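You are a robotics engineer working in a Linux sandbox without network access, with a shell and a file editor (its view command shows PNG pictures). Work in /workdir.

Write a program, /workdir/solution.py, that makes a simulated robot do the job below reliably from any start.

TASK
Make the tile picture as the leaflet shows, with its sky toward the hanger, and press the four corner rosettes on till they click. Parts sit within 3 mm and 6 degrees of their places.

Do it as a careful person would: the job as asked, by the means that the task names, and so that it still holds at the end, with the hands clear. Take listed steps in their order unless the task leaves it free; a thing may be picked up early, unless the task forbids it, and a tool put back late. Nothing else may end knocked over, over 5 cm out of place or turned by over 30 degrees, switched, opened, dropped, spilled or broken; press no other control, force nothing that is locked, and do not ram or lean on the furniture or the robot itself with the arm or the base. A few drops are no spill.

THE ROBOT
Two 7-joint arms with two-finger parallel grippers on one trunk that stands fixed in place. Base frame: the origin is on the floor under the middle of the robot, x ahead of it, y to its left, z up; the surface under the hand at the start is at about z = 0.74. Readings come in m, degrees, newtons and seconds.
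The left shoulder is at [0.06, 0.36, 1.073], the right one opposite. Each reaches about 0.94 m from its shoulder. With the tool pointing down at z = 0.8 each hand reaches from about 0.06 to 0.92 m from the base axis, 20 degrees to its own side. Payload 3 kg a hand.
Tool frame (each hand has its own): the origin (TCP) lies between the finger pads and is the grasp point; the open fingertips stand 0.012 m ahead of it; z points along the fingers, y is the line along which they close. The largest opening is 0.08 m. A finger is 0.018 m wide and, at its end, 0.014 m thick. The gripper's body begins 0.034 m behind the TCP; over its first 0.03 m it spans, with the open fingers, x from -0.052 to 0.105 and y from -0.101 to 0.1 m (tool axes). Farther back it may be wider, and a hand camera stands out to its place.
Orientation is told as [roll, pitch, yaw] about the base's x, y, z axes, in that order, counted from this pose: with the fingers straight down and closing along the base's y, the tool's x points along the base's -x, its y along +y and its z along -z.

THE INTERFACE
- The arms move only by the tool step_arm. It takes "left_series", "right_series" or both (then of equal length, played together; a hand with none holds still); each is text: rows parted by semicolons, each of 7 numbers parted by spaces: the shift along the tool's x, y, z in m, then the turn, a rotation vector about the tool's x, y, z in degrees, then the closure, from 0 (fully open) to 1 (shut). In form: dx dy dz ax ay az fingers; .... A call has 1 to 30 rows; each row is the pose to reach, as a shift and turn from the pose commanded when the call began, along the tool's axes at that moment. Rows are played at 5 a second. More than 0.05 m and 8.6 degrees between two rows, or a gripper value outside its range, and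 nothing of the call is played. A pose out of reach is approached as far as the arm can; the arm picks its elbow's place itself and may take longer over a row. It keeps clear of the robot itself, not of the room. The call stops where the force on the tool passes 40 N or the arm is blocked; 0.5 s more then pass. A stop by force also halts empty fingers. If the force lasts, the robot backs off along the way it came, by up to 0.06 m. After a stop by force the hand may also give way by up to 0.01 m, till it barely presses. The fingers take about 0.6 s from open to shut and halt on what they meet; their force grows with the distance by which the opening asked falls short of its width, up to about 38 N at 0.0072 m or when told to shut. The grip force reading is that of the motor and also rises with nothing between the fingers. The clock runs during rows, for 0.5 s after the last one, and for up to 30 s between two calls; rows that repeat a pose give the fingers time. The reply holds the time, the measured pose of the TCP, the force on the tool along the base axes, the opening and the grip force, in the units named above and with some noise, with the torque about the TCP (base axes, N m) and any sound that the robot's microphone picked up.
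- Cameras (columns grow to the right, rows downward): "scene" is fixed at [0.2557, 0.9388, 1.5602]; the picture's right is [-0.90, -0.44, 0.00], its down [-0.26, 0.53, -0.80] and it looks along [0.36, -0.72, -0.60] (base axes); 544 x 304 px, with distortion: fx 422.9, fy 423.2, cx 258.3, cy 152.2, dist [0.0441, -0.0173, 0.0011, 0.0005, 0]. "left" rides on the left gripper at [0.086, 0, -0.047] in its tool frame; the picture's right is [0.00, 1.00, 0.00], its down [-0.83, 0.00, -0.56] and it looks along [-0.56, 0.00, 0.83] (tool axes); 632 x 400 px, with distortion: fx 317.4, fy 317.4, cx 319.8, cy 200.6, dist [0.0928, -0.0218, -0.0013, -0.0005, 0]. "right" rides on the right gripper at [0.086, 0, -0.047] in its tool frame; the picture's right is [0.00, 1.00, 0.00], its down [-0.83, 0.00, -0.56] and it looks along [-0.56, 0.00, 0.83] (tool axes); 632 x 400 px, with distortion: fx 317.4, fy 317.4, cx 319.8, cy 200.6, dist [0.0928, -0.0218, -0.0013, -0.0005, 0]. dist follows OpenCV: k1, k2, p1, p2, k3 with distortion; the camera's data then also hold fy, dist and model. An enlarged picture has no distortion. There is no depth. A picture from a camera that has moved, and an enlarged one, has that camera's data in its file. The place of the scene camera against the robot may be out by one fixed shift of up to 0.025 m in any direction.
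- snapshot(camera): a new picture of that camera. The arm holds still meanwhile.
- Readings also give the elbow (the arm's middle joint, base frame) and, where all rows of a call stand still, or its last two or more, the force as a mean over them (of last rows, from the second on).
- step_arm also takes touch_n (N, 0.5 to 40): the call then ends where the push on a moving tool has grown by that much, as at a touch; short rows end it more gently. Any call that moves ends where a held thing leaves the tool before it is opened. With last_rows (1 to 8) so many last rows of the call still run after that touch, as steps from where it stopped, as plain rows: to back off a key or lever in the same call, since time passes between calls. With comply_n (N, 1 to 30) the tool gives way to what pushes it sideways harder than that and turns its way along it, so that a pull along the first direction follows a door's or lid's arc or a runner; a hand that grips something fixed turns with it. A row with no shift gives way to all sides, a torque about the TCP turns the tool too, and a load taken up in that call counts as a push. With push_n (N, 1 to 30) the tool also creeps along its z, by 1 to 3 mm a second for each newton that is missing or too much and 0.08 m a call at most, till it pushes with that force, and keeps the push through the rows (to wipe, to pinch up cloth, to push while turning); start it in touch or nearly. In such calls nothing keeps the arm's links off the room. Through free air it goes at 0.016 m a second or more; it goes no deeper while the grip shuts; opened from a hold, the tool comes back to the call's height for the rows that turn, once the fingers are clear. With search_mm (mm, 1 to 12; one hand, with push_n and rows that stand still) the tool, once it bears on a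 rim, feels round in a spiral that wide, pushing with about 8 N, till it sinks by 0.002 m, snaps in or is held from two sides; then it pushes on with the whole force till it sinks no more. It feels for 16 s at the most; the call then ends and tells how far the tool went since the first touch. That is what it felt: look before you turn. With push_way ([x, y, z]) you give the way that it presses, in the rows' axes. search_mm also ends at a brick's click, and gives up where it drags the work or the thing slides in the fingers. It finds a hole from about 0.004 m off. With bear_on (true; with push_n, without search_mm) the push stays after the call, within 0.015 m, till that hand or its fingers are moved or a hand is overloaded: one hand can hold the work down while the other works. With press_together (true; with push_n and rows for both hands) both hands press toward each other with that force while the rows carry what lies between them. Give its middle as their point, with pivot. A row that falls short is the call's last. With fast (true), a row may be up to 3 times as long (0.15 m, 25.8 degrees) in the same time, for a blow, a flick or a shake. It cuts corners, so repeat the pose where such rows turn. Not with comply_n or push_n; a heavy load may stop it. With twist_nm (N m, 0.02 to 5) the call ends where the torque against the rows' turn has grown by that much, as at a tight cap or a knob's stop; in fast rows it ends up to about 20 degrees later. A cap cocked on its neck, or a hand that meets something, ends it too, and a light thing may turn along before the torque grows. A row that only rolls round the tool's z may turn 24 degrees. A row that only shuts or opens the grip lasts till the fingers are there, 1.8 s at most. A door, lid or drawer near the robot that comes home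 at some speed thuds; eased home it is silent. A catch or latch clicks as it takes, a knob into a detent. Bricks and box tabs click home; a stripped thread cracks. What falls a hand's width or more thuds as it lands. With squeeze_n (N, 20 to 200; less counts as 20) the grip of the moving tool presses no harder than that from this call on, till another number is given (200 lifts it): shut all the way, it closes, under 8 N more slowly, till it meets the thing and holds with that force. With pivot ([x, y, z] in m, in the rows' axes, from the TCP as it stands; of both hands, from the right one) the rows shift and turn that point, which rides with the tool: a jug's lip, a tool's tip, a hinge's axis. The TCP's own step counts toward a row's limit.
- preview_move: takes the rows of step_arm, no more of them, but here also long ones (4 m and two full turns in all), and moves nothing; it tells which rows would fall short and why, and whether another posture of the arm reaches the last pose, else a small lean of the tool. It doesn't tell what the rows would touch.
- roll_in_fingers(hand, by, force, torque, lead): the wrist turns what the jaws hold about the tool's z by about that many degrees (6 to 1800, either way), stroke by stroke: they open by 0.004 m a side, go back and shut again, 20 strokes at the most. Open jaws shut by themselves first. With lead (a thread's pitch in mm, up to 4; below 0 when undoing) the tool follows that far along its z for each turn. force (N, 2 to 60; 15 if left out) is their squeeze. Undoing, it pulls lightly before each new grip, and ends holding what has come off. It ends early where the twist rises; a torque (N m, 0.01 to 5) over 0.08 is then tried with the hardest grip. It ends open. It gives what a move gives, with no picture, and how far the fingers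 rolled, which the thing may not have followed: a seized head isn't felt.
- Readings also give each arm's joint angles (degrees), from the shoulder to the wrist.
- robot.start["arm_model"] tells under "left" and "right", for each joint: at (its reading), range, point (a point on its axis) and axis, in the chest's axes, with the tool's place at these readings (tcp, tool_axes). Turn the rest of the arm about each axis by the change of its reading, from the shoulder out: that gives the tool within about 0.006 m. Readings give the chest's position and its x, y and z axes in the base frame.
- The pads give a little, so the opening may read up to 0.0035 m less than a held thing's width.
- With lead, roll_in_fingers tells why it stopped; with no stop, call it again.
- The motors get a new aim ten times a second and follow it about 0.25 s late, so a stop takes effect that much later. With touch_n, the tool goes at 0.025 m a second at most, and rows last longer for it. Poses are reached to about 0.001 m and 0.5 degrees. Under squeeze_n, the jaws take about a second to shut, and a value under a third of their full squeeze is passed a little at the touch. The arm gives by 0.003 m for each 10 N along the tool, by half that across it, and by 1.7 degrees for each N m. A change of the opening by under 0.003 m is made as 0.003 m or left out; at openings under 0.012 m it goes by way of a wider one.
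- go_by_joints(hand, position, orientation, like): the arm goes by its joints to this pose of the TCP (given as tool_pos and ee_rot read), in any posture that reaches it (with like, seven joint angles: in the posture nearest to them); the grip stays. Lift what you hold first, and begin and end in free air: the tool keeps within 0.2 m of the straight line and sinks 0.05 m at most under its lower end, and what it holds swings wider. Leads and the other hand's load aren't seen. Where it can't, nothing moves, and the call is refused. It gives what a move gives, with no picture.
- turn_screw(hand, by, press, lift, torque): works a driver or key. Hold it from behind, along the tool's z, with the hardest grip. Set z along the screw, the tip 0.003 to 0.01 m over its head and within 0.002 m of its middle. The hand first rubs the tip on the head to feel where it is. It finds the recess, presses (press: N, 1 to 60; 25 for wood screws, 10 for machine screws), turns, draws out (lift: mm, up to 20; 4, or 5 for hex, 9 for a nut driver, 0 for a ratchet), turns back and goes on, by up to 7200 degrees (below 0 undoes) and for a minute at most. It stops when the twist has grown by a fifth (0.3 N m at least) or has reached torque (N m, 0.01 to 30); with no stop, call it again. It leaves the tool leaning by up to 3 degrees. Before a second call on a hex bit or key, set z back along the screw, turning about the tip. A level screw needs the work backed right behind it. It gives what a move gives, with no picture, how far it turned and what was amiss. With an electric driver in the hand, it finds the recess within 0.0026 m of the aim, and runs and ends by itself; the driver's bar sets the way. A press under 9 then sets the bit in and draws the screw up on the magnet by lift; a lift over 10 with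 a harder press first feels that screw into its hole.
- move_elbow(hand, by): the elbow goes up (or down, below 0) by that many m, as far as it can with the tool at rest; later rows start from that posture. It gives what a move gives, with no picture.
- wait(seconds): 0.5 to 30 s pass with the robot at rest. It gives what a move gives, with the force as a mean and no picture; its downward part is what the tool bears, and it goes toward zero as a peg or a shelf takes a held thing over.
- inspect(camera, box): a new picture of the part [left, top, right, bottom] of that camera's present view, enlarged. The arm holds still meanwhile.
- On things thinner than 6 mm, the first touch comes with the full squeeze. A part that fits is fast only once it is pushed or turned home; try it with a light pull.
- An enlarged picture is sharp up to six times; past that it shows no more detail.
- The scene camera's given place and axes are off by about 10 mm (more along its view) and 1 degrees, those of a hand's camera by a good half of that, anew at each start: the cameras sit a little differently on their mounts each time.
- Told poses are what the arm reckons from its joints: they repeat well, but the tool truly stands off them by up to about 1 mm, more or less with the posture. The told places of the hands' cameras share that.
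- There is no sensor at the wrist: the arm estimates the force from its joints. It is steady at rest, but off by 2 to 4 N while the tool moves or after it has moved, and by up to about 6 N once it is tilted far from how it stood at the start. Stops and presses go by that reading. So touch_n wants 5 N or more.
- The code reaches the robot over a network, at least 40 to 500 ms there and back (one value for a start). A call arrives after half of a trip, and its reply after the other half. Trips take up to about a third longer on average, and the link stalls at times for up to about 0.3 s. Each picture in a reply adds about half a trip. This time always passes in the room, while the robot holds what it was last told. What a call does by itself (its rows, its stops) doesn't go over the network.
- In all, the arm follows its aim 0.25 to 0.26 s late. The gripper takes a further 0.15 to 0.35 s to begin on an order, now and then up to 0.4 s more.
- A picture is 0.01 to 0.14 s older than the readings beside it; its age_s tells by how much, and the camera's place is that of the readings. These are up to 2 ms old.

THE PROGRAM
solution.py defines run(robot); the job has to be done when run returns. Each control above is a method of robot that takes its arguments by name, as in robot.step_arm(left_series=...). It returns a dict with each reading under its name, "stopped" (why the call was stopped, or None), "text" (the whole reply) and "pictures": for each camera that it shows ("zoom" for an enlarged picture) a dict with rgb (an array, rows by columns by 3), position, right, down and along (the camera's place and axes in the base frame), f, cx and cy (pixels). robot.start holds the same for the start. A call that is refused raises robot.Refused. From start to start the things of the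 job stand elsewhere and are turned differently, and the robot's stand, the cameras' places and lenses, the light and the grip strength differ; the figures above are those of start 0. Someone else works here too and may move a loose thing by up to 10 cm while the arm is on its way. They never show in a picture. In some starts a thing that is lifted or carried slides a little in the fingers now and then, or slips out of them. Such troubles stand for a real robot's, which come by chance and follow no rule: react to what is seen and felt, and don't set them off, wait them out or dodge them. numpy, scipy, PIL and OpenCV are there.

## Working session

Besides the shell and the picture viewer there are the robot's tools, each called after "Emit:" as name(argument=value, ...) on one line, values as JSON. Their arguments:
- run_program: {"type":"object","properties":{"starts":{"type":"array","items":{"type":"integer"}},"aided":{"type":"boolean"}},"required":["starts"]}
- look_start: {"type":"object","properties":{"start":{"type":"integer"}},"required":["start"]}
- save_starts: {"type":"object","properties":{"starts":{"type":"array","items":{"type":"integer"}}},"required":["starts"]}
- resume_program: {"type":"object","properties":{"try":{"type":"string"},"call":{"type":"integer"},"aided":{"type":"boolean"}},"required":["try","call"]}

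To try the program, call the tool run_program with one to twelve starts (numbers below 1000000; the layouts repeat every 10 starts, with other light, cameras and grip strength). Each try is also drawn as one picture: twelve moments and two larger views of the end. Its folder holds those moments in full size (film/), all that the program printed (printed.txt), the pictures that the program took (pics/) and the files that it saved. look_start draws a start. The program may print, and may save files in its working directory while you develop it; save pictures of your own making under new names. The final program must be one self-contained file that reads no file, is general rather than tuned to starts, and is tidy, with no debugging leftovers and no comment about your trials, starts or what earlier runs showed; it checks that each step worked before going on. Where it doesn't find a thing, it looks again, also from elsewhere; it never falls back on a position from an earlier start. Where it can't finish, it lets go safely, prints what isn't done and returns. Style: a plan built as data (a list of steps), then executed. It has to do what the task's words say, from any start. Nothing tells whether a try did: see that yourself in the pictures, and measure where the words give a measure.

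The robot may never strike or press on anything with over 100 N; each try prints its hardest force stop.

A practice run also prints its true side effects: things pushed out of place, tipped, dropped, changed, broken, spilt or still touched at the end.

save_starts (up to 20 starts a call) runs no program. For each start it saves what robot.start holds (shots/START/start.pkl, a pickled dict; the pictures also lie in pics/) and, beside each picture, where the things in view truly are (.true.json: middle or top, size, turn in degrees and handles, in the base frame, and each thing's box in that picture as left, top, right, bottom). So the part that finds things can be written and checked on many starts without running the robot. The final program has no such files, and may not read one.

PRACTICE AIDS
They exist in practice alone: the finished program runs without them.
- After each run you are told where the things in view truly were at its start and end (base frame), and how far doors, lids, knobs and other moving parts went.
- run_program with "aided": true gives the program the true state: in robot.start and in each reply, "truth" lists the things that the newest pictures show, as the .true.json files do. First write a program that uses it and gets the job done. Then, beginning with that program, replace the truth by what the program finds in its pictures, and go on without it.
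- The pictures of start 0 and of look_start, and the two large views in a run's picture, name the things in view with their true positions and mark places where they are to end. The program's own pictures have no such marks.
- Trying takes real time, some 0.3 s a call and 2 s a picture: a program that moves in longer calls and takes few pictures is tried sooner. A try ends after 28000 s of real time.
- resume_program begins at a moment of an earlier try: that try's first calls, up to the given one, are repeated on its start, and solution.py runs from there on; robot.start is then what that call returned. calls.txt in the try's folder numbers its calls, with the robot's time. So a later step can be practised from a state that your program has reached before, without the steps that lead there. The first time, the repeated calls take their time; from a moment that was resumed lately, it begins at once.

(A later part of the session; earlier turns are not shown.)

```bash
cd /workdir/dev; wc -l src/*.py tail.py mock.py; cat src/10_geometry.py src/20_kit.py
```

```text
    87 src/10_geometry.py
   279 src/20_kit.py
   356 src/30_vision.py
   179 src/40_hands.py
   297 src/50_world.py
   270 src/60_plan.py
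   444 src/70_job.py
    96 tail.py
    69 mock.py
  2077 total
"""Assemble the framed tile picture in the leaflet's order and click the four rosettes on.

Lengths are in mm and angles in degrees; a pose is a 4x4 matrix in the base frame. A twist is a
shift (mm) and a rotation vector (radians) along the axes of the pose that it is applied to.
"""
import itertools
from collections import namedtuple
from functools import cache, cached_property

import cv2
import numpy as np
from scipy.spatial import ConvexHull
from scipy.spatial.transform import Rotation

inv = np.linalg.inv
norm = np.linalg.norm


class Trouble(Exception):
    """An attempt went wrong in a way that a new look and a new attempt may mend."""


# ---------------------------------------------------------------- poses

def frame(x=0.0, y=0.0, z=0.0, roll=0.0, pitch=0.0, yaw=0.0):
    pose = np.eye(4)
    pose[:3, :3] = Rotation.from_euler("xyz", [roll, pitch, yaw], degrees=True).as_matrix()
    pose[:3, 3] = x, y, z
    return pose


def apply(pose, points):
    return np.asarray(points) @ pose[:3, :3].T + pose[:3, 3]


def from_twist(twist):
    twist = np.asarray(twist, float)
    pose = np.tile(np.eye(4), twist.shape[:-1] + (1, 1))
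    pose[..., :3, :3] = Rotation.from_rotvec(twist[..., 3:]).as_matrix()
    pose[..., :3, 3] = twist[..., :3]
    return pose


def to_twist(pose):
    return np.r_[pose[:3, 3], Rotation.from_matrix(pose[:3, :3]).as_rotvec()]


def adjoint(pose):
    """Maps a twist along the axes of pose to one about the base's origin."""
    turn = pose[:3, :3]
    return np.block([[turn, np.cross(pose[:3, 3], turn.T).T], [np.zeros((3, 3)), turn]])


def spread(x, y, z, roll, pitch, yaw):
    """Standard deviations or ranges of a twist, given in mm and degrees."""
    return np.maximum(np.r_[x, y, z, np.radians([roll, pitch, yaw])], 1e-6)


def wrap(angle, period=360.0):
    return (angle + period / 2) % period - period / 2


def heading(pose):
    return np.degrees(np.arctan2(pose[1, 0], pose[0, 0]))


def tilt(pose):
    return np.degrees(np.arccos(np.clip(pose[2, 2], -1, 1)))


def distance(a, b):
    return norm(a[:2, 3] - b[:2, 3])


def close_to(a, b, shift, turn):
    twist = to_twist(inv(a) @ b)
    return norm(twist[:3]) < shift and np.degrees(norm(twist[3:])) < turn


def grid(*axes):
    return np.stack(np.meshgrid(*axes, indexing="ij"), -1).reshape(-1, len(axes))


def span(low, high, step):
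    return np.linspace(low, high, int(np.ceil((high - low) / step)) + 1)


# ---------------------------------------------------------------- the kit

COLOURS = {
    "table": (85, 140, 140), "wood": (180, 150, 89), "brown": (106, 69, 46),
    "gold": (138, 110, 34), "olive": (78, 80, 22), "card": (130, 134, 116), "zenith": (94, 158, 196),
    "sky": (125, 179, 202), "haze": (157, 196, 206), "sun": (218, 208, 70),
    "leaf": (58, 133, 64), "bark": (118, 84, 52), "white": (206, 213, 202),
    "sea": (56, 150, 150), "sand": (207, 198, 130), "red": (180, 60, 47),
}
COLOUR_INDEX = {name: i for i, name in enumerate([*COLOURS, "other"])}
BEVEL = 0.1    # the rounded edges of a box show this far inside it


def oval(x, y, rx, ry, start=0, end=360):
    angle = np.radians(span(start, end, 15))[:-1 if end - start == 360 else None]
    return np.c_[x + rx * np.cos(angle), y + ry * np.sin(angle)]


def oblong(x0, y0, x1, y1):
    return np.array([(x0, y0), (x1, y0), (x1, y1), (x0, y1)], float)


def prism(outline, z0, z1):
    return np.array([(x, y, z) for z in (z0, z1) for x, y in outline])


# A way to lie on the table. moves: how often the part must be taken to get it upright from there.
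# catch: let go this many degrees off, it still settles so.
Rest = namedtuple("Rest", "roll pitch spin moves catch")


def rest_turn(rest):
    return frame(roll=rest.roll, pitch=rest.pitch) @ frame(yaw=rest.spin)


class Shape:
    """Convex solids, the edges that show in a picture, and coloured points on the surface."""

    def __init__(self, name, height, symmetry=360, rests=(Rest(0, 0, 0, 0, 10),)):
        self.name, self.height, self.symmetry, self.rests = name, height, symmetry, rests
        self.solids, self.planes, self.posts = [], [], []
        self.edges = np.zeros((0, 6))   # point, direction
        self.skin = np.zeros((0, 7))    # point, normal, colour index

    def solid(self, corners):
        self.solids.append(np.asarray(corners, float))
        self.planes.append(np.unique(ConvexHull(corners).equations.round(6), axis=0))

    def line(self, a, b):
        a, b = np.array(a, float), np.array(b, float)
        count = int(np.clip(norm(b - a) / 2, 1, 36))
        along = (np.arange(count)[:, None] + 0.5) / count
        direction = np.tile((b - a) / norm(b - a), (count, 1))
        self.edges = np.vstack([self.edges, np.c_[a + along * (b - a), direction]])

    def loop(self, outline, z):
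        for a, b in zip(outline, np.roll(outline, -1, axis=0)):
            self.line((*a, z), (*b, z))

    def paint(self, points, normal, colour):
        index = [COLOUR_INDEX[c] for c in np.broadcast_to(colour, len(points))]
        normals = np.broadcast_to(normal, (len(points), 3))
        self.skin = np.vstack([self.skin, np.c_[points, normals, index]])

    def box(self, low, high, colour, step, top=True, undercut=0.45):
        low, high = np.array(low, float), np.array(high, float)
        self.solid(grid(*zip(low, high)))
        corners = grid(*zip(low + BEVEL + (0, 0, undercut), high - BEVEL))
        for a, b in itertools.combinations(corners, 2):
            if np.count_nonzero(a != b) == 1:
                self.line(a, b)
        cells = np.maximum(1, np.round((high - low) / step))
        middles = [l + (np.arange(n) + 0.5) * (h - l) / n for l, h, n in zip(low, high, cells)]
        for axis, side in itertools.product(range(3), (-1, 1)):
            if top or (axis, side) != (2, 1):
                face = list(middles)
                face[axis] = [(high if side > 0 else low)[axis]]
                self.paint(grid(*face), side * np.eye(3)[axis], colour)

    def post(self, x, y, radius, z0, z1):
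        self.solid(prism(oval(x, y, radius, radius)[::2], z0, z1))
        self.posts.append((x, y, radius, z0, z1))

    @cached_property
    def corners(self):
        return np.vstack(self.solids)

    @cached_property
    def radius(self):
        return norm(self.corners[:, :2], axis=1).max()

    @cached_property
    def middle(self):
        return np.array([0, 0, self.height / 2])

    def resting(self, turn):
        """The pose in which the shape, turned so, stands on z = 0 with its middle over the origin."""
        return frame(*-apply(turn, self.middle)[:2], -apply(turn, self.corners)[:, 2].min()) @ turn

    def halo(self, turn):
        """Skin points just outside the body, turned so, where none of its colours should show."""
        body = np.vstack(self.solids[:2]) @ turn.T
        outline, up, found = body[ConvexHull(body[:, :2]).vertices] * (1, 1, 0), np.eye(3)[2], []
        for a, b in zip(outline, np.roll(outline, -1, axis=0)):
            out, count = np.cross(b - a, up) / norm(b - a), min(round(norm(b - a) / 3.5), 6)
            for point in (a + (i + 0.5) / count * (b - a) + 3 * out for i in range(count)):
                found += [(point + body[:, 2].min() * up, 0.7 * (up + out)),
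                          (point + body[:, 2].max() * up, 0.7 * (up - out))]
        return np.c_[(np.array(found) @ turn).reshape(-1, 6), np.full(len(found), COLOUR_INDEX["other"])]

    def edges_from(self, eye):
        """The fixed edges and the flanks of the round posts as they show from eye."""
        found = [self.edges]
        for x, y, radius, z0, z1 in self.posts:
            across = np.array([y - eye[1], eye[0] - x])
            across *= radius / max(norm(across), 1e-6)
            found.append([(x + side * across[0], y + side * across[1], z, 0, 0, 1)
                          for side in (-1, 1) for z in span(z0 + 1, z1 - 1, 1.5)])
        return np.vstack(found)


TILE, TILE_HEIGHT = 24.0, 10.0            # half side, thickness
RECESS, RIM, FLOOR = (73.15, 48.9), 12.7, 10.7
RAIL, RAIL_HEIGHT, LIP = 10.0, 18.1, 3.1  # half width, height, overhang of the gold lip
RAIL_LINE = (RECESS[0] + RAIL, RECESS[1] + RAIL)
DOWEL = (43.9, 29.35)                     # from the middle of a long and of a short side
PEG_RADIUS, HOLE, DOWEL_HEIGHT, PIN_HEIGHT = 3.0, 3.6, 7.7, 10.0
FOOT, FOOT_HEIGHT, HEAD, HEAD_TOP, KNOB_TOP = 9.4, 18.7, 14.0, 27.6, 31.7

SKY = [("haze", oblong(-24, -24, 24, 24)), ("sky", oblong(-24, -8, 24, 24)),
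       ("zenith", oblong(-24, 8, 24, 24))]
SEA = [("haze", oblong(-24, -24, 24, 24)), ("sea", oblong(-24, -24, 24, 21))]
ART = {
    "sun": SKY + [("sun", oval(-0.2, -1.4, 18.9, 18.9))],
    "palm": SKY + [
        ("leaf", [(-24, -17.9), (-21, -10.1), (-15.2, -3.4), (-24, -3), (-20, 2.1), (-13.1, 5.1),
                  (-17.6, 10.4), (-11, 11.6), (-5.9, 10.9), (-4.9, 14.2), (-2.2, 16.4), (1.8, 14),
                  (3.2, 10.4), (7.6, 12.4), (15.9, 11.9), (11, 5.4), (17.8, 3.3), (24, -2.8),
                  (14.8, -3.4), (20.4, -9.8), (24, -17.8), (14.2, -13.2), (4.4, -5.7), (-4.1, -4.9),
                  (-13.6, -12.7)]),
        ("bark", [(-2.4, -24), (3.7, -24), (1.7, -0.8), (-2.4, -1.5)]),
        ("bark", oval(-2.6, -5.1, 3.4, 3.4)), ("bark", oval(3.8, -7, 3.3, 3.3))],
    "cloud": SKY + [("white", oval(-7.6, 7.2, 9.1, 5.4)), ("white", oval(0.8, 9.6, 8.9, 7.9)),
                    ("white", oval(10.1, 6.7, 8.2, 5))],
    "boat": SEA + [("sand", [(14.9, -24), (24, -24), (24, -4.1)]),
                   ("white", [(-2.7, 17.7), (9.2, -2.6), (-2.5, -2.6)]),
                   ("white", [(-3.8, 12.9), (-3.9, -2.6), (-12.2, -2.6)]),
                   ("bark", [(-14.4, -3.8), (10.8, -3.8), (6, -9.6), (-9.6, -9.6)])],
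    "trunk": SEA + [("sand", [(-24, -24), (24, -24), (24, 15.9), (-11.9, 12.4), (-22, 0.7),
                              (-24, -3.8)]),
                    ("bark", [(-7.3, -17.4), (2.8, -17.4), (4.2, 14.1), (3.6, 24), (-2.2, 24),
                              (-2.5, 13)]),
                    ("bark", oval(-13.5, -15.9, 3.1, 3.1)), ("bark", oval(11.8, -13, 3.1, 3.1))],
    "hut": SEA + [("sand", [(-24, -24), (24, -24), (24, 14.5), (-19, 16.4), (-24, 16.1)]),
                  ("red", [(-17, -18.2), (17, -18.2), (17, 5.7), (20.8, 5.7), (0, 21), (-20.8, 5.7),
                           (-17, 5.7)]),
                  ("white", oblong(-4.9, -18.2, 4.9, -0.8))],
}


def art_colours(layers, points):
    names = np.full(len(points), "card", dtype=object)
    for colour, outline in layers:
        contour = np.asarray(outline, np.float32)
        names[[cv2.pointPolygonTest(contour, (x, y), False) >= 0 for x, y in points]] = colour
    return names


def tile_shape(name):
    shape, layers = Shape(name + " tile", TILE_HEIGHT), ART[name]
    for colour, outline in layers:
        if colour not in ("haze", "sky", "zenith"):
            shape.loop(np.asarray(outline, float), TILE_HEIGHT)
    points, across = shape.edges[:, :2], np.cross(shape.edges[:, 3:], (0, 0, 0.5))[:, :2]
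    shows = art_colours(layers, points + across) != art_colours(layers, points - across)
    shape.edges = shape.edges[shows & (abs(points).max(axis=1) < TILE - 1.5)]
    shape.box((-TILE, -TILE, 0), (TILE, TILE, TILE_HEIGHT), "card", 10, top=False)
    points = grid(span(-21.5, 21.5, 4.3), span(-21.5, 21.5, 4.3), [TILE_HEIGHT])
    shape.paint(points, (0, 0, 1), art_colours(layers, points[:, :2]))
    return shape


def rail_shape(name, half_length, half_lip, dowel):
    """The gold lip is on the side of -y. Rolled over, it is set right by way of standing on end."""
    shape = Shape(name, RAIL_HEIGHT, rests=[
        Rest(0, 0, 0, 0, 8), Rest(0, 90, 0, 1, 0), Rest(0, -90, 0, 1, 0),
        Rest(-90, 0, 0, 2, 8), Rest(90, 0, 0, 2, 8), Rest(180, 0, 0, 2, 8)])
    shape.box((-half_length, -RAIL, 0), (half_length, RAIL, RAIL_HEIGHT), "brown", 8)
    shape.box((-half_lip, -RAIL - LIP, 9), (half_lip, -RAIL, 16), "gold", 8, undercut=0)
    shape.edges = shape.edges[~np.isclose(shape.edges[:, 1], -RAIL - BEVEL)]
    behind_lip = (shape.skin[:, 1] == -RAIL) & (abs(shape.skin[:, 2] - 12) < 4)
    shape.skin = shape.skin[~behind_lip]
    for x in (-dowel, dowel):
        shape.loop(oval(x, 0, HOLE, HOLE)[::2], 0)
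    return shape


def rosette_shape():
    on_side = [Rest(75, 0, spin, 1, 34) for spin in range(0, 360, 90)]
    on_rim = [Rest(161, 0, spin, 2, 8) for spin in range(0, 360, 45)]
    shape = Shape("rosette", HEAD_TOP, 90, [Rest(0, 0, 0, 0, 12), *on_side, *on_rim, Rest(180, 0, 0, 2, 0)])
    shape.box((-FOOT, -FOOT, 0.2), (FOOT, FOOT, FOOT_HEIGHT), "brown", 7, top=False)
    shape.edges = shape.edges[shape.edges[:, 2] < FOOT_HEIGHT - 0.3]
    shape.post(0, 0, HEAD + 0.5, FOOT_HEIGHT, HEAD_TOP)
    shape.solid(prism(oval(0, 0, 3, 3)[::3], HEAD_TOP, KNOB_TOP))
    angle = np.radians(np.arange(0, 360, 7.5))
    lobes = np.c_[np.cos(angle), np.sin(angle)] * (HEAD + 0.38 + 0.47 * np.cos(12 * angle))[:, None]
    shape.loop(lobes, FOOT_HEIGHT)
    shape.loop(lobes, HEAD_TOP)
    shape.loop(oval(0, 0, 3, 3)[::3], KNOB_TOP)
    shape.loop(oval(0, 0, HOLE, HOLE)[::2], 0.2)
    for radius in (4, 8, 12):
        ring = oval(0, 0, radius, radius)[::12 // radius + 1]
        shape.paint(np.c_[ring, np.full(len(ring), HEAD_TOP)], (0, 0, 1), "gold")
    ring = np.c_[oval(0, 0, 1, 1)[::2], np.zeros(12)]
    shape.paint(HEAD * ring + (0, 0, 23), ring, "gold")
    shape.paint((HEAD - 1) * ring + (0, 0, FOOT_HEIGHT), (0, 0, -1), "gold")
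    return shape


def board_shape():
    """The origin is the middle of the underside, and the hanger is on the side of +y."""
    shape = Shape("board", RIM)
    x, y = RAIL_LINE[0] + RAIL, RAIL_LINE[1] + RAIL
    shape.box((-x, -y, 0), (x, y, RIM), "wood", 14, undercut=0.9)
    shape.loop(oblong(-RECESS[0] - 0.2, -RECESS[1] - 0.2, RECESS[0] + 0.2, RECESS[1] + 0.2), RIM - 0.2)
    pegs = [((DOWEL[0], RAIL_LINE[1]), DOWEL_HEIGHT), ((RAIL_LINE[0], DOWEL[1]), DOWEL_HEIGHT),
            (RAIL_LINE, PIN_HEIGHT)]
    for (place, height), sign in itertools.product(pegs, grid((-1, 1), (-1, 1))):
        shape.post(*(sign * place), PEG_RADIUS, RIM, RIM + height)
        shape.loop(oval(*(sign * place), PEG_RADIUS, PEG_RADIUS)[::3], RIM)
    shape.solid(prism(oval(0, y + 11.3, 11, 11)[::3], 0, 3))
    shape.loop(oval(0, y + 11.3, 11.1, 11.1)[::2], 3)
    ring = oval(0, y + 11.3, 8, 8)[::2]
    shape.paint(np.c_[ring, np.full(len(ring), 3)], (0, 0, 1), "gold")
    return shape


BOARD, ROSETTE = board_shape(), rosette_shape()
TILES = {name: tile_shape(name) for name in ART}
LONG_RAIL = rail_shape("long rail", 72.5, 72.3, DOWEL[0])
SHORT_RAIL = rail_shape("short rail", 48.2, 44.4, DOWEL[1])


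def is_tile(shape):
    return shape in TILES.values()


def is_rail(shape):
    return shape in (LONG_RAIL, SHORT_RAIL)


class Thing:
    def __init__(self, shape, pose):
        self.shape, self.pose = shape, pose

    def points(self):
        return apply(self.pose, self.shape.corners)

    @property
    def middle(self):
        return apply(self.pose, self.shape.middle)

    def nearest_rest(self):
        return max(self.shape.rests, key=lambda rest: rest_turn(rest)[2, :3] @ self.pose[2, :3])

    def turned(self, turn):
        """A twin that is turned about its middle, along its own axes."""
        pivot = frame(*self.shape.middle)
        return Thing(self.shape, self.pose @ pivot @ turn @ inv(pivot))


def shift_group(group, pose):
    """Put the first thing at pose; the others keep their places on it."""
    change = pose @ inv(group[0].pose)
    for thing in group:
        thing.pose = change @ thing.pose
```

```bash
cd /workdir/dev; cat src/40_hands.py
```

```text
# ---------------------------------------------------------------- the hands

DOWN = frame(pitch=180)
FULL_OPENING, FINGERTIP, FINGER_THICKNESS = 80.0, 12.0, 14.0
RELEASE_ROOM, MOST_LEAN = 5.0, 48.5
PAD_GIVE = 0.7                           # the opening reads this much under a held width
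WRIST_BACK, WRIST_ASIDE = 207.0, 88.0    # from the TCP to the middle of the wrist
FULL_REACH, PICK_REACH, WORK_REACH = 717.0, 714.0, 700.0   # from the shoulder to the wrist
WRIST_MIDDLE, WRIST_RANGE = 45.0, 150.0
HAND_BODY = np.vstack([
    grid(span(-22, 22, 11), span(-101, 101, 11), [-34]), grid((-32, 32), span(-95, 95, 11), [-50]),
    grid((-52, -40), (-14, 0, 14), (-34, -72)), grid((40, 56, 72), (-14, 0, 14), [-48]),
    grid([88], (-14, 0, 14), [-34]), grid([105], (-14, 0, 14), (-48, -64))])


def tool_pose(x, y, z, yaw, lean=0.0):
    """A positive lean lifts the camera and points the fingers toward its side."""
    return frame(x, y, z, 0, lean, yaw) @ DOWN


@cache
def finger_points(narrow, wide):
    """The underside of the fingers, over all openings from narrow to wide."""
    across = span(narrow / 2 + 1.5, wide / 2 + FINGER_THICKNESS, 3)
    one = np.vstack([grid(span(-6.5, 6.5, 3.3), across, [FINGERTIP]),
                     grid((-9, 9), across, (FINGERTIP - 2.5, 2, -8)),
                     grid((-11, 0, 11), [wide / 2 + 24], [-22])])
    return np.vstack([one, one * (1, -1, 1)])


@cache
def hand_points(narrow, wide):
    return np.vstack([finger_points(narrow, wide), HAND_BODY])


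def finger_shape(gap):
    shape = Shape("fingers", 0)
    for side in (-1, 1):
        shape.solid(np.vstack([grid((-11, 11), side * (gap / 2 + np.array([-1.5, 15.5])), [13]),
                               grid((-14, 14), side * (gap / 2 + np.array([-1.5, 36])), [-45])]))
    return shape


def raised(pose, by):
    return frame(z=by) @ pose


class Hand:
    """One arm with its gripper and camera."""

    def __init__(self, robot, side):
        self.robot, self.side, self.sign = robot, side, 1 if side == "left" else -1
        chest = 1000 * np.array(robot.start["chest position"])
        self.shoulder = chest + 1000 * np.array(robot.start["arm_model"][side]["point"][0])
        self.rest = tool_pose(self.shoulder[0] + 560, self.shoulder[1] + self.sign * 170, 1030, 0)
        self.read(robot.start)
        self.aim = self.pose    # the pose that the arm was last told
        self.closure = max(0.0, 1 - self.gap / FULL_OPENING)
        self.told_mount = inv(self.pose) @ camera_pose(robot.start["pictures"][side])
        self.mount_error = np.eye(4)
        self.held = self.hold = self.width = None   # the thing, its pose in the tool, the grip's width

    def read(self, reply):
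        self.reply = reply
        position, turn = reply[f"{self.side}_tool_pos"], reply[f"{self.side}_ee_rot"]
        self.pose = frame(*(1000 * np.array(position)), *turn) @ DOWN
        self.gap = 1000 * reply[f"{self.side}_finger_gap"]
        self.joints = np.array(reply[f"{self.side}_joint angles"])

    def bearing(self, pose):
        x, y = pose[:2, 3] - self.shoulder[:2]
        return np.degrees(np.arctan2(y, x))

    def wrist_turn(self, pose):
        """How far the last joint is from the middle of its range."""
        return wrap(heading(pose @ DOWN) - self.bearing(pose) + self.sign * WRIST_MIDDLE)

    def reach(self, pose):
        to_flange = apply(pose, (0, 0, -WRIST_BACK)) - self.shoulder
        along = to_flange @ pose[:3, 2]
        return np.hypot(along, norm(to_flange - along * pose[:3, 2]) - WRIST_ASIDE)

    def can_reach(self, pose, limit):
        lost_to_lean = 1.5 * max(0.0, tilt(pose @ DOWN) - 10)
        return (330 < self.reach(pose) <= limit
                and lost_to_lean - WRIST_RANGE <= self.sign * self.wrist_turn(pose) <= WRIST_RANGE)

    def path(self, start, end, step=36.0):
        """Poses from start to end that ease in and out, stay in reach and don't overturn the wrist."""
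        ends = []
        for pose in (start, end):
            roll, pitch, _ = Rotation.from_matrix((pose @ DOWN)[:3, :3]).as_euler("xyz", degrees=True)
            yaw = self.wrist_turn(pose) + self.bearing(pose) - self.sign * WRIST_MIDDLE
            ends.append(np.r_[pose[:3, 3], roll, pitch, yaw])
        change = ends[1] - ends[0]
        count = int(np.ceil(max(norm(change[:3]) / step, norm(change[3:]) / 7.5, 1)))
        pace = np.minimum(np.minimum(np.arange(1, count + 3), np.arange(count + 2, 0, -1)), 2.0)
        poses = []
        for share in np.cumsum(pace) / pace.sum():
            pose = frame(*(ends[0] + share * change)) @ DOWN
            while self.reach(pose) > FULL_REACH:
                inward = self.shoulder[:2] - pose[:2, 3]
                pose[:2, 3] += inward / norm(inward)
            poses.append(pose)
        return poses

    def play(self, poses, **options):
        """Go through the poses. Returns why the arm stopped early, or None."""
        for first in range(0, len(poses), 20):
            part = poses[first:first + 20]
            twists = [to_twist(inv(self.aim) @ pose) for pose in part]
            rows = [np.r_[t[:3] / 1000, np.degrees(t[3:]), self.closure] for t in twists]
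            series = ";".join(" ".join(f"{value:.5f}" for value in row) for row in rows)
            self.read(self.robot.step_arm(**{f"{self.side}_series": series}, **options))
            stopped = self.reply["stopped"] or ("out of reach" if self.heard("out of reach") else None)
            miss = to_twist(inv(part[-1]) @ self.pose)
            if stopped or (abs(miss) > spread(2.5, 2.5, 2.5, 1.5, 1.5, 1.5)).any():
                self.aim = self.pose
            else:
                self.aim = part[-1] @ from_twist(miss * (0 if options else 0.3))
            self.check_grip()
            if stopped:
                return stopped
        return None

    def move(self, pose, step=36.0, **options):
        return self.play(self.path(self.aim, pose, step), **options)

    def unwind(self):
        """Go to rest by the joints, into the posture that the arm began in."""
        turn = Rotation.from_matrix((self.rest @ DOWN)[:3, :3]).as_euler("xyz", degrees=True)
        self.read(self.robot.go_by_joints(
            hand=self.side, position=(self.rest[:3, 3] / 1000).tolist(), orientation=turn.tolist(),
            like=list(self.robot.start[f"{self.side}_joint angles"])))
        self.aim = self.pose
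        self.check_grip()

    def check_grip(self):
        if self.held:
            self.held.pose = self.pose @ self.hold
            if self.gap < self.width - 3:
                name = self.held.shape.name
                self.release(self.width + RELEASE_ROOM)
                raise Trouble(f"the {name} left the fingers")

    def set_opening(self, opening):
        self.closure = float(np.clip(1 - opening / FULL_OPENING, 0, 1))
        self.play([self.aim] * 3)

    def release(self, opening):
        self.held = None
        self.set_opening(opening)

    def push_down(self, force, rows):
        """Push straight down, giving way to the sides. True if something clicked home."""
        self.play([self.aim] * rows, push_n=force, comply_n=2 + force / 30,
                  push_way=(-self.aim[2, :3]).tolist())
        return self.heard("snap") or self.heard("click")

    def heard(self, sound):
        return sound in self.reply["text"].lower()

    def look(self):
        picture = self.robot.snapshot(camera=self.side)["pictures"][self.side]
        told = camera_pose(picture)
        self.pose = told @ inv(self.told_mount)
        riders = [Thing(finger_shape(self.gap), self.pose)]
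        if self.held:
            self.held.pose = self.pose @ self.hold
            riders.append(Thing(self.held.shape, self.held.pose))
        return View(picture, told @ self.mount_error, riders)

    def looking_at(self, point, yaw, lean, away):
        """The tool pose that puts the point in the picture, a little over its middle."""
        pose = tool_pose(0, 0, 0, yaw, lean)
        pose[:3, 3] = point - apply(pose @ self.told_mount, (0, -0.1 * away, away))
        return pose
```

```bash
cd /workdir/dev; cat src/50_world.py
```

```text
# ---------------------------------------------------------------- what lies where

NOMINAL_TABLE = 740.0
LYING = spread(5, 5, 0.7, 0.3, 0.3, 8)      # doubt about a thing that lies flat on the table
UNCALIBRATED = spread(8, 8, 5, 1, 1, 8)
FREE = spread(5, 5, 3, 6, 6, 8)


def footprints(things):
    """Each solid as its middle, its radius, the sides of its ground plan and its top."""
    found = []
    for thing in things:
        for solid in thing.shape.solids:
            corners = apply(thing.pose, solid)
            middle = corners[:, :2].mean(axis=0)
            found.append((middle, norm(corners[:, :2] - middle, axis=1).max(),
                          ConvexHull(corners[:, :2]).equations, corners[:, 2].max()))
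    return found


def outside(points, sides):
    """How far the points lie outside a convex ground plan; below 0 inside."""
    return (points[..., :2] @ sides[:, :2].T + sides[:, 2]).max(axis=-1)


def lift_needed(points, obstacles, table, margin):
    """How far the points must rise to be over the table and over all that is within margin."""
    lift = table - points[:, 2].min()
    low, high = points[:, :2].min(axis=0) - margin, points[:, :2].max(axis=0) + margin
    for middle, radius, sides, top in obstacles:
        if (middle + radius > low).all() and (middle - radius < high).all():
            over = outside(points, sides) < margin
            if over.any():
                lift = max(lift, top - points[over, 2].min())
    return lift


def best_first(rated, least):
    """The parts that are rated over least, in order and without doubles."""
    kept = []
    for rating, part in sorted(rated, key=lambda pair: -pair[0]):
        if rating > least and not any(close_to(part.pose, other.pose, 4, 12) for _, other in kept):
            kept.append((rating, part))
    return kept


def calibrate(hand, views, things, table):
    """Adjust the camera's mount, the things and the table's height to the views of one hand."""
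    slack = spread(0.4, 0.4, 0.4, 0.08, 0.08, 0.08)
    told = [view.pose @ inv(hand.mount_error) for view in views]
    doubt = np.r_[spread(6, 6, 6, 0.8, 0.8, 0.8), 1.5, np.tile(slack, len(views)),
                  np.tile(spread(10, 10, 1, 1, 1, 10)[[0, 1, 5]], len(things))]
    state = np.zeros(len(doubt))
    state[:7] = np.r_[to_twist(hand.mount_error), table - NOMINAL_TABLE]
    seen = []
    for i, view in enumerate(views):
        for j, thing in enumerate(things):
            if view.inside(view.project(thing.points())).mean() > 0.8:
                twin = Thing(thing.shape, thing.pose)
                others = [other for other in things if other is not thing]
                search_edges([twin], [view], others, spread(13, 13, 0, 0, 0, 2.5))
                if fit_edges([twin], [view], others, UNCALIBRATED)[0] > 0.6:
                    matrix, _ = Edges(view, [twin], others, 3).equations(1.0)
                    local = adjoint(twin.pose)
                    seen.append((i, j, inv(view.pose) @ twin.pose, local.T @ matrix @ local / 4))
    if len({i for i, *_ in seen}) < 3:
        raise Trouble(f"the {hand.side} camera saw too little to be calibrated")
    for _ in range(8):
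        cameras = [pose @ from_twist(state[:6] + state[7 + 6 * i:13 + 6 * i])
                   for i, pose in enumerate(told)]
        moves = state[7 + 6 * len(views):].reshape(-1, 3)
        poses = [frame(*(t.pose[:2, 3] + m[:2]), NOMINAL_TABLE + state[6],
                       yaw=heading(t.pose) + np.degrees(m[2])) for t, m in zip(things, moves)]
        matrix, vector = np.diag(doubt ** -2.0), -state / doubt ** 2
        for i, j, in_camera, sureness in seen:
            miss = to_twist(inv(poses[j]) @ cameras[i] @ in_camera)
            slope = np.zeros((6, len(state)))
            slope[:, :6] = slope[:, 7 + 6 * i:13 + 6 * i] = -adjoint(inv(in_camera))
            first = 7 + 6 * len(views) + 3 * j
            slope[:3, [first, first + 1, 6]], slope[5, first + 2] = poses[j][:3, :3].T, 1
            weighted = slope.T @ sureness / (1 + miss @ sureness @ miss / 20)
            matrix, vector = matrix + weighted @ slope, vector + weighted @ miss
        state += np.linalg.solve(matrix, vector)
    hand.mount_error = from_twist(state[:6])
    for view, pose in zip(views, told):
        view.pose = pose @ hand.mount_error
    for thing, pose in zip(things, poses):
        thing.pose = pose
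    return NOMINAL_TABLE + state[6]


class World:
    """The table, the board, the parts that are seated on it and the loose ones."""

    def __init__(self):
        self.table, self.table_sides, self.leaflet = NOMINAL_TABLE, None, []
        self.board, self.seated, self.loose = None, {}, []
        self.lost = []      # parts whose pose only hints at where to look
        self.failed = []    # the poses of part and tool at each grasp that failed

    @property
    def assembly(self):
        return [self.board, *self.seated.values()] if self.board else []

    @property
    def things(self):
        return self.assembly + self.loose

    def obstacles(self, *but):
        return footprints([t for t in self.things + self.lost + self.leaflet if t not in but])

    def lift(self, points, obstacles, margin):
        return lift_needed(points, obstacles, self.table, margin)

    def on_table(self, thing):
        return tilt(thing.pose) < 2 and abs(thing.pose[2, 3] - self.table) < 3.5

    @property
    def strays(self):
        return [part for part in self.loose if not self.on_table(part)]

    def mislay(self, thing):
        if thing in self.loose:
            self.loose.remove(thing)
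            self.lost.append(thing)

    def within_bounds(self, point):
        """Whether the point is over the table, and not one of the leaflet's drawings."""
        return (outside(point, self.table_sides) < 20
                and all(outside(point, sides) > -5 for _, _, sides, _ in footprints(self.leaflet)))

    def flat(self, pose):
        return frame(*pose[:2, 3], self.table, yaw=heading(pose))

    def confirm(self, group, views, play=4.0):
        """Fit a group that lies flat on the table; if the views don't bear it out, it keeps its pose."""
        lead, start, results = group[0], group[0].pose, []
        loose = lead.shape is not BOARD
        for height in (0, 1.5, -1.5):
            shift_group(group, raised(self.flat(start), height))
            support, colour = settle(group, views, self.things, play, LYING, loose)
            results.append((support, colour, lead.pose))
            if support > 0.72:
                break
        support, colour, pose = max(results, key=lambda result: result[0])
        borne_out = support > 0.5 and (colour > 0.5 or not loose)
        shift_group(group, pose if borne_out else start)
        return borne_out

    def map_table(self, views):
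        """Find the table's outline, and the foot of the leaflet that leans back behind the parts."""
        xs, ys = span(380, 1100, 4), span(-850, 850, 4)
        cells = grid(xs, ys, [self.table])
        bare, paper = np.zeros(len(cells), bool), np.zeros(len(cells), bool)
        for view in views:
            pixels = view.project(cells)
            shows = view.inside(pixels)
            u, v = pixels[shows].astype(int).T
            free = ~np.any([view.outline(t, 6) for t in view.riders + self.things], axis=0)[v, u]
            bare[shows] |= free & (view.likeness[0, v, u] > 0.6)
            paper[shows] |= free & (view.likeness[COLOUR_INDEX["white"], v, u] > 0.4)

        def largest(mask):
            mask = mask.reshape(len(xs), len(ys)).astype(np.uint8)
            mask = cv2.morphologyEx(mask, cv2.MORPH_OPEN, np.ones((2, 2), np.uint8))
            mask = cv2.morphologyEx(mask, cv2.MORPH_CLOSE, np.ones((5, 5), np.uint8))
            _, labels, stats, _ = cv2.connectedComponentsWithStats(mask)
            areas = np.r_[0, stats[1:, cv2.CC_STAT_AREA]]
            return cells[labels.ravel() == areas.argmax(), :2] if areas.max() > 150 else None

        top = largest(bare)
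        if top is None:
            raise Trouble("the table was not seen")
        self.table_sides = ConvexHull(top).equations
        sheet = largest(paper & ~bare & (outside(cells, self.table_sides) < 0))
        if sheet is not None:
            hull = ConvexHull(sheet)
            lengths = norm(np.subtract(*sheet[hull.simplices.T]), axis=1)
            *normal, offset = hull.equations[np.argmax(lengths * -hull.equations[:, 0] ** 3)]
            pose = frame(*(-offset * np.array(normal)), self.table,
                         yaw=np.degrees(np.arctan2(-normal[1], -normal[0])))
            along = apply(inv(pose), np.c_[sheet, np.zeros(len(sheet))])[:, 1]
            shape = Shape("leaflet", 0)
            for back in range(0, 150, 15):
                shape.solid(grid((back, 260), (along.min() - 15, along.max() + 15), (0, 2 * back + 25)))
            self.leaflet = [Thing(shape, pose)]

    def detect(self, group, views, count, doubt):
        """The best poses for up to count more things like the group's first."""
        lead, start, found = group[0], group[0].pose, []
        others = [t for t in self.things if t not in group]
        taken = [t for t in others if t is not self.board or not self.seated]
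        shift_group(group, frame(z=self.table))
        rest, skin = lead.pose, group_skin(group)
        for view in views:
            likeness = colour_maps(skin, view, taken + view.riders)
            for score, pose in colour_candidates(lead.shape, skin, view, likeness, rest, count + 3):
                if score > 0.52 and self.within_bounds(pose[:3, 3]):
                    shift_group(group, pose)
                    support, colour = settle(group, [view], others, 5, doubt, lead.shape is not ROSETTE)
                    whole = view.inside(view.project(lead.points())).mean() > 0.9
                    if lead.shape is LONG_RAIL:
                        whole = whole and fills_its_length(lead, view)
                    if support > 0.55 and colour > 0.55 and whole:
                        found.append((support + 2 * colour, lead.pose))
        shift_group(group, start)
        best = []
        for score, pose in sorted(found, key=lambda pair: -pair[0]):
            if all(distance(pose, other) > 20 for _, other in best):
                best.append((score, pose))
        return best[:count]

    def find_board(self, views, doubt):
        group = self.assembly or [Thing(BOARD, np.eye(4))]
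        for _, pose in self.detect(group, views, 1, doubt):
            shift_group(group, pose)
            self.board = group[0]
            return True
        return False

    def find_missing(self, views, missing, doubt):
        """Look for loose parts of these shapes in the views; returns those still missing."""
        missing = list(missing)
        for kinds in (TILES.values(), [LONG_RAIL], [SHORT_RAIL], [ROSETTE]):
            if SHORT_RAIL in kinds and LONG_RAIL in missing:
                continue    # a piece of a long rail would pass for a short one
            found = [(score, Thing(shape, pose)) for shape in kinds if shape in missing
                     for score, pose in self.detect([Thing(shape, np.eye(4))], views,
                                                    missing.count(shape), doubt)]
            for _, thing in sorted(found, key=lambda pair: -pair[0]):
                if all(distance(thing.pose, other.pose) > 20 for other in self.loose):
                    self.loose.append(thing)
                    missing.remove(thing.shape)
        return missing

    def fallen_maps(self, shape, views):
        """Colour maps for a search anywhere, with the known parts of like colours blank."""
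        alike = [t for t in self.things[1:] if not is_tile(t.shape) and not is_tile(shape)]
        return {view: colour_maps(shape.skin, view, alike + view.riders) for view in views}

    def guess_fallen(self, shape, views):
        """Where the colours suggest a part that lies any way up, also on others; the best first."""
        maps, guesses = self.fallen_maps(shape, views), []
        for rest, view in itertools.product(shape.rests, views):
            if rest.spin >= shape.symmetry:
                continue
            rest = raised(shape.resting(rest_turn(rest)), self.table)
            skin = group_skin([Thing(shape, rest)])
            for _, pose in colour_candidates(shape, skin, view, maps[view], rest, 2):
                part = Thing(shape, pose)
                showing = {other: maps[other] for other in views if other.shows(part)}
                ray = view.pose[:3, 3] - part.middle
                starts = [frame(*(height * ray / ray[2])) @ pose for height in range(0, 36, 5)]
                if showing and self.within_bounds(part.middle):
                    guesses.append((tumble(part, skin, showing, starts) - self.unlikeliness(part, 6), part))
        return best_first(guesses, 0.4)

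    def fit_fallen(self, guesses, views):
        """The poses that the guesses lead to when they are fitted to the edges; the best first."""
        lead, results = guesses[0][1], []
        if is_rail(lead.shape):
            maps = self.fallen_maps(lead.shape, [view for view in views if view.shows(lead)])
            twins = [lead.turned(frame(roll=roll, yaw=yaw))
                     for roll, yaw in grid(range(0, 360, 30), (0, 180))]
            guesses = guesses + [(tumble(twin, group_skin([twin]), maps, [twin.pose])
                                  - self.unlikeliness(twin, 6), twin) for twin in twins if maps]
        for _, guess in best_first(guesses, 0.4)[:10]:
            showing = [view for view in views if view.shows(guess)]
            for part, doubt, bonus in ((self.laid(guess), LYING, 0.06), (guess, FREE, 0.0)):
                if part and len(showing) > 1:
                    search_edges([part], showing, self.things, spread(3, 3, 3, 0, 0, 0))
                    support, colour = settle([part], showing, self.things, 2, doubt, part.shape is ROSETTE)
                    if support > 0.5 and colour > 0.45:
                        results.append((support + colour + bonus - self.unlikeliness(part, 2), part))
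        return best_first(results, 1.0)

    def sunk(self, part, margin):
        """How far the part would be inside what bears it; below 0 where it would float."""
        points = apply(part.pose, np.vstack([part.shape.corners, part.shape.skin[:, :3]]))
        solids = [solid for solid in footprints(self.things) if margin > 0 or solid[1] > 2 * PEG_RADIUS]
        return self.lift(points, solids, margin)

    def laid(self, part):
        """A twin that lies level, in the rest that the part is near to; None if it is near to none."""
        up, own = rest_turn(part.nearest_rest())[2, :3], part.pose[2, :3]
        if up @ own < 0.9:
            return None
        twin = part.turned(from_twist(np.r_[0, 0, 0, np.cross(up, own) * 2 / norm(up + own)]))
        twin.pose = raised(twin.pose, self.sunk(twin, -2))
        return twin

    def unlikeliness(self, part, slack):
        """What speaks against a pose: it floats, cuts into things, has toppled, or has failed before."""
        misfit = max(self.sunk(part, -slack) - (RIM - FLOOR), -self.sunk(part, slack + 3))
        upside_down = is_rail(part.shape) and tilt(part.pose) > 135
        return (0.03 * max(0.0, misfit - slack) + 0.03 * (tilt(part.pose) > 40) + 0.06 * upside_down
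                + 0.1 * sum(close_to(part.pose, pose, 5, 15) for pose, _ in self.failed))
```

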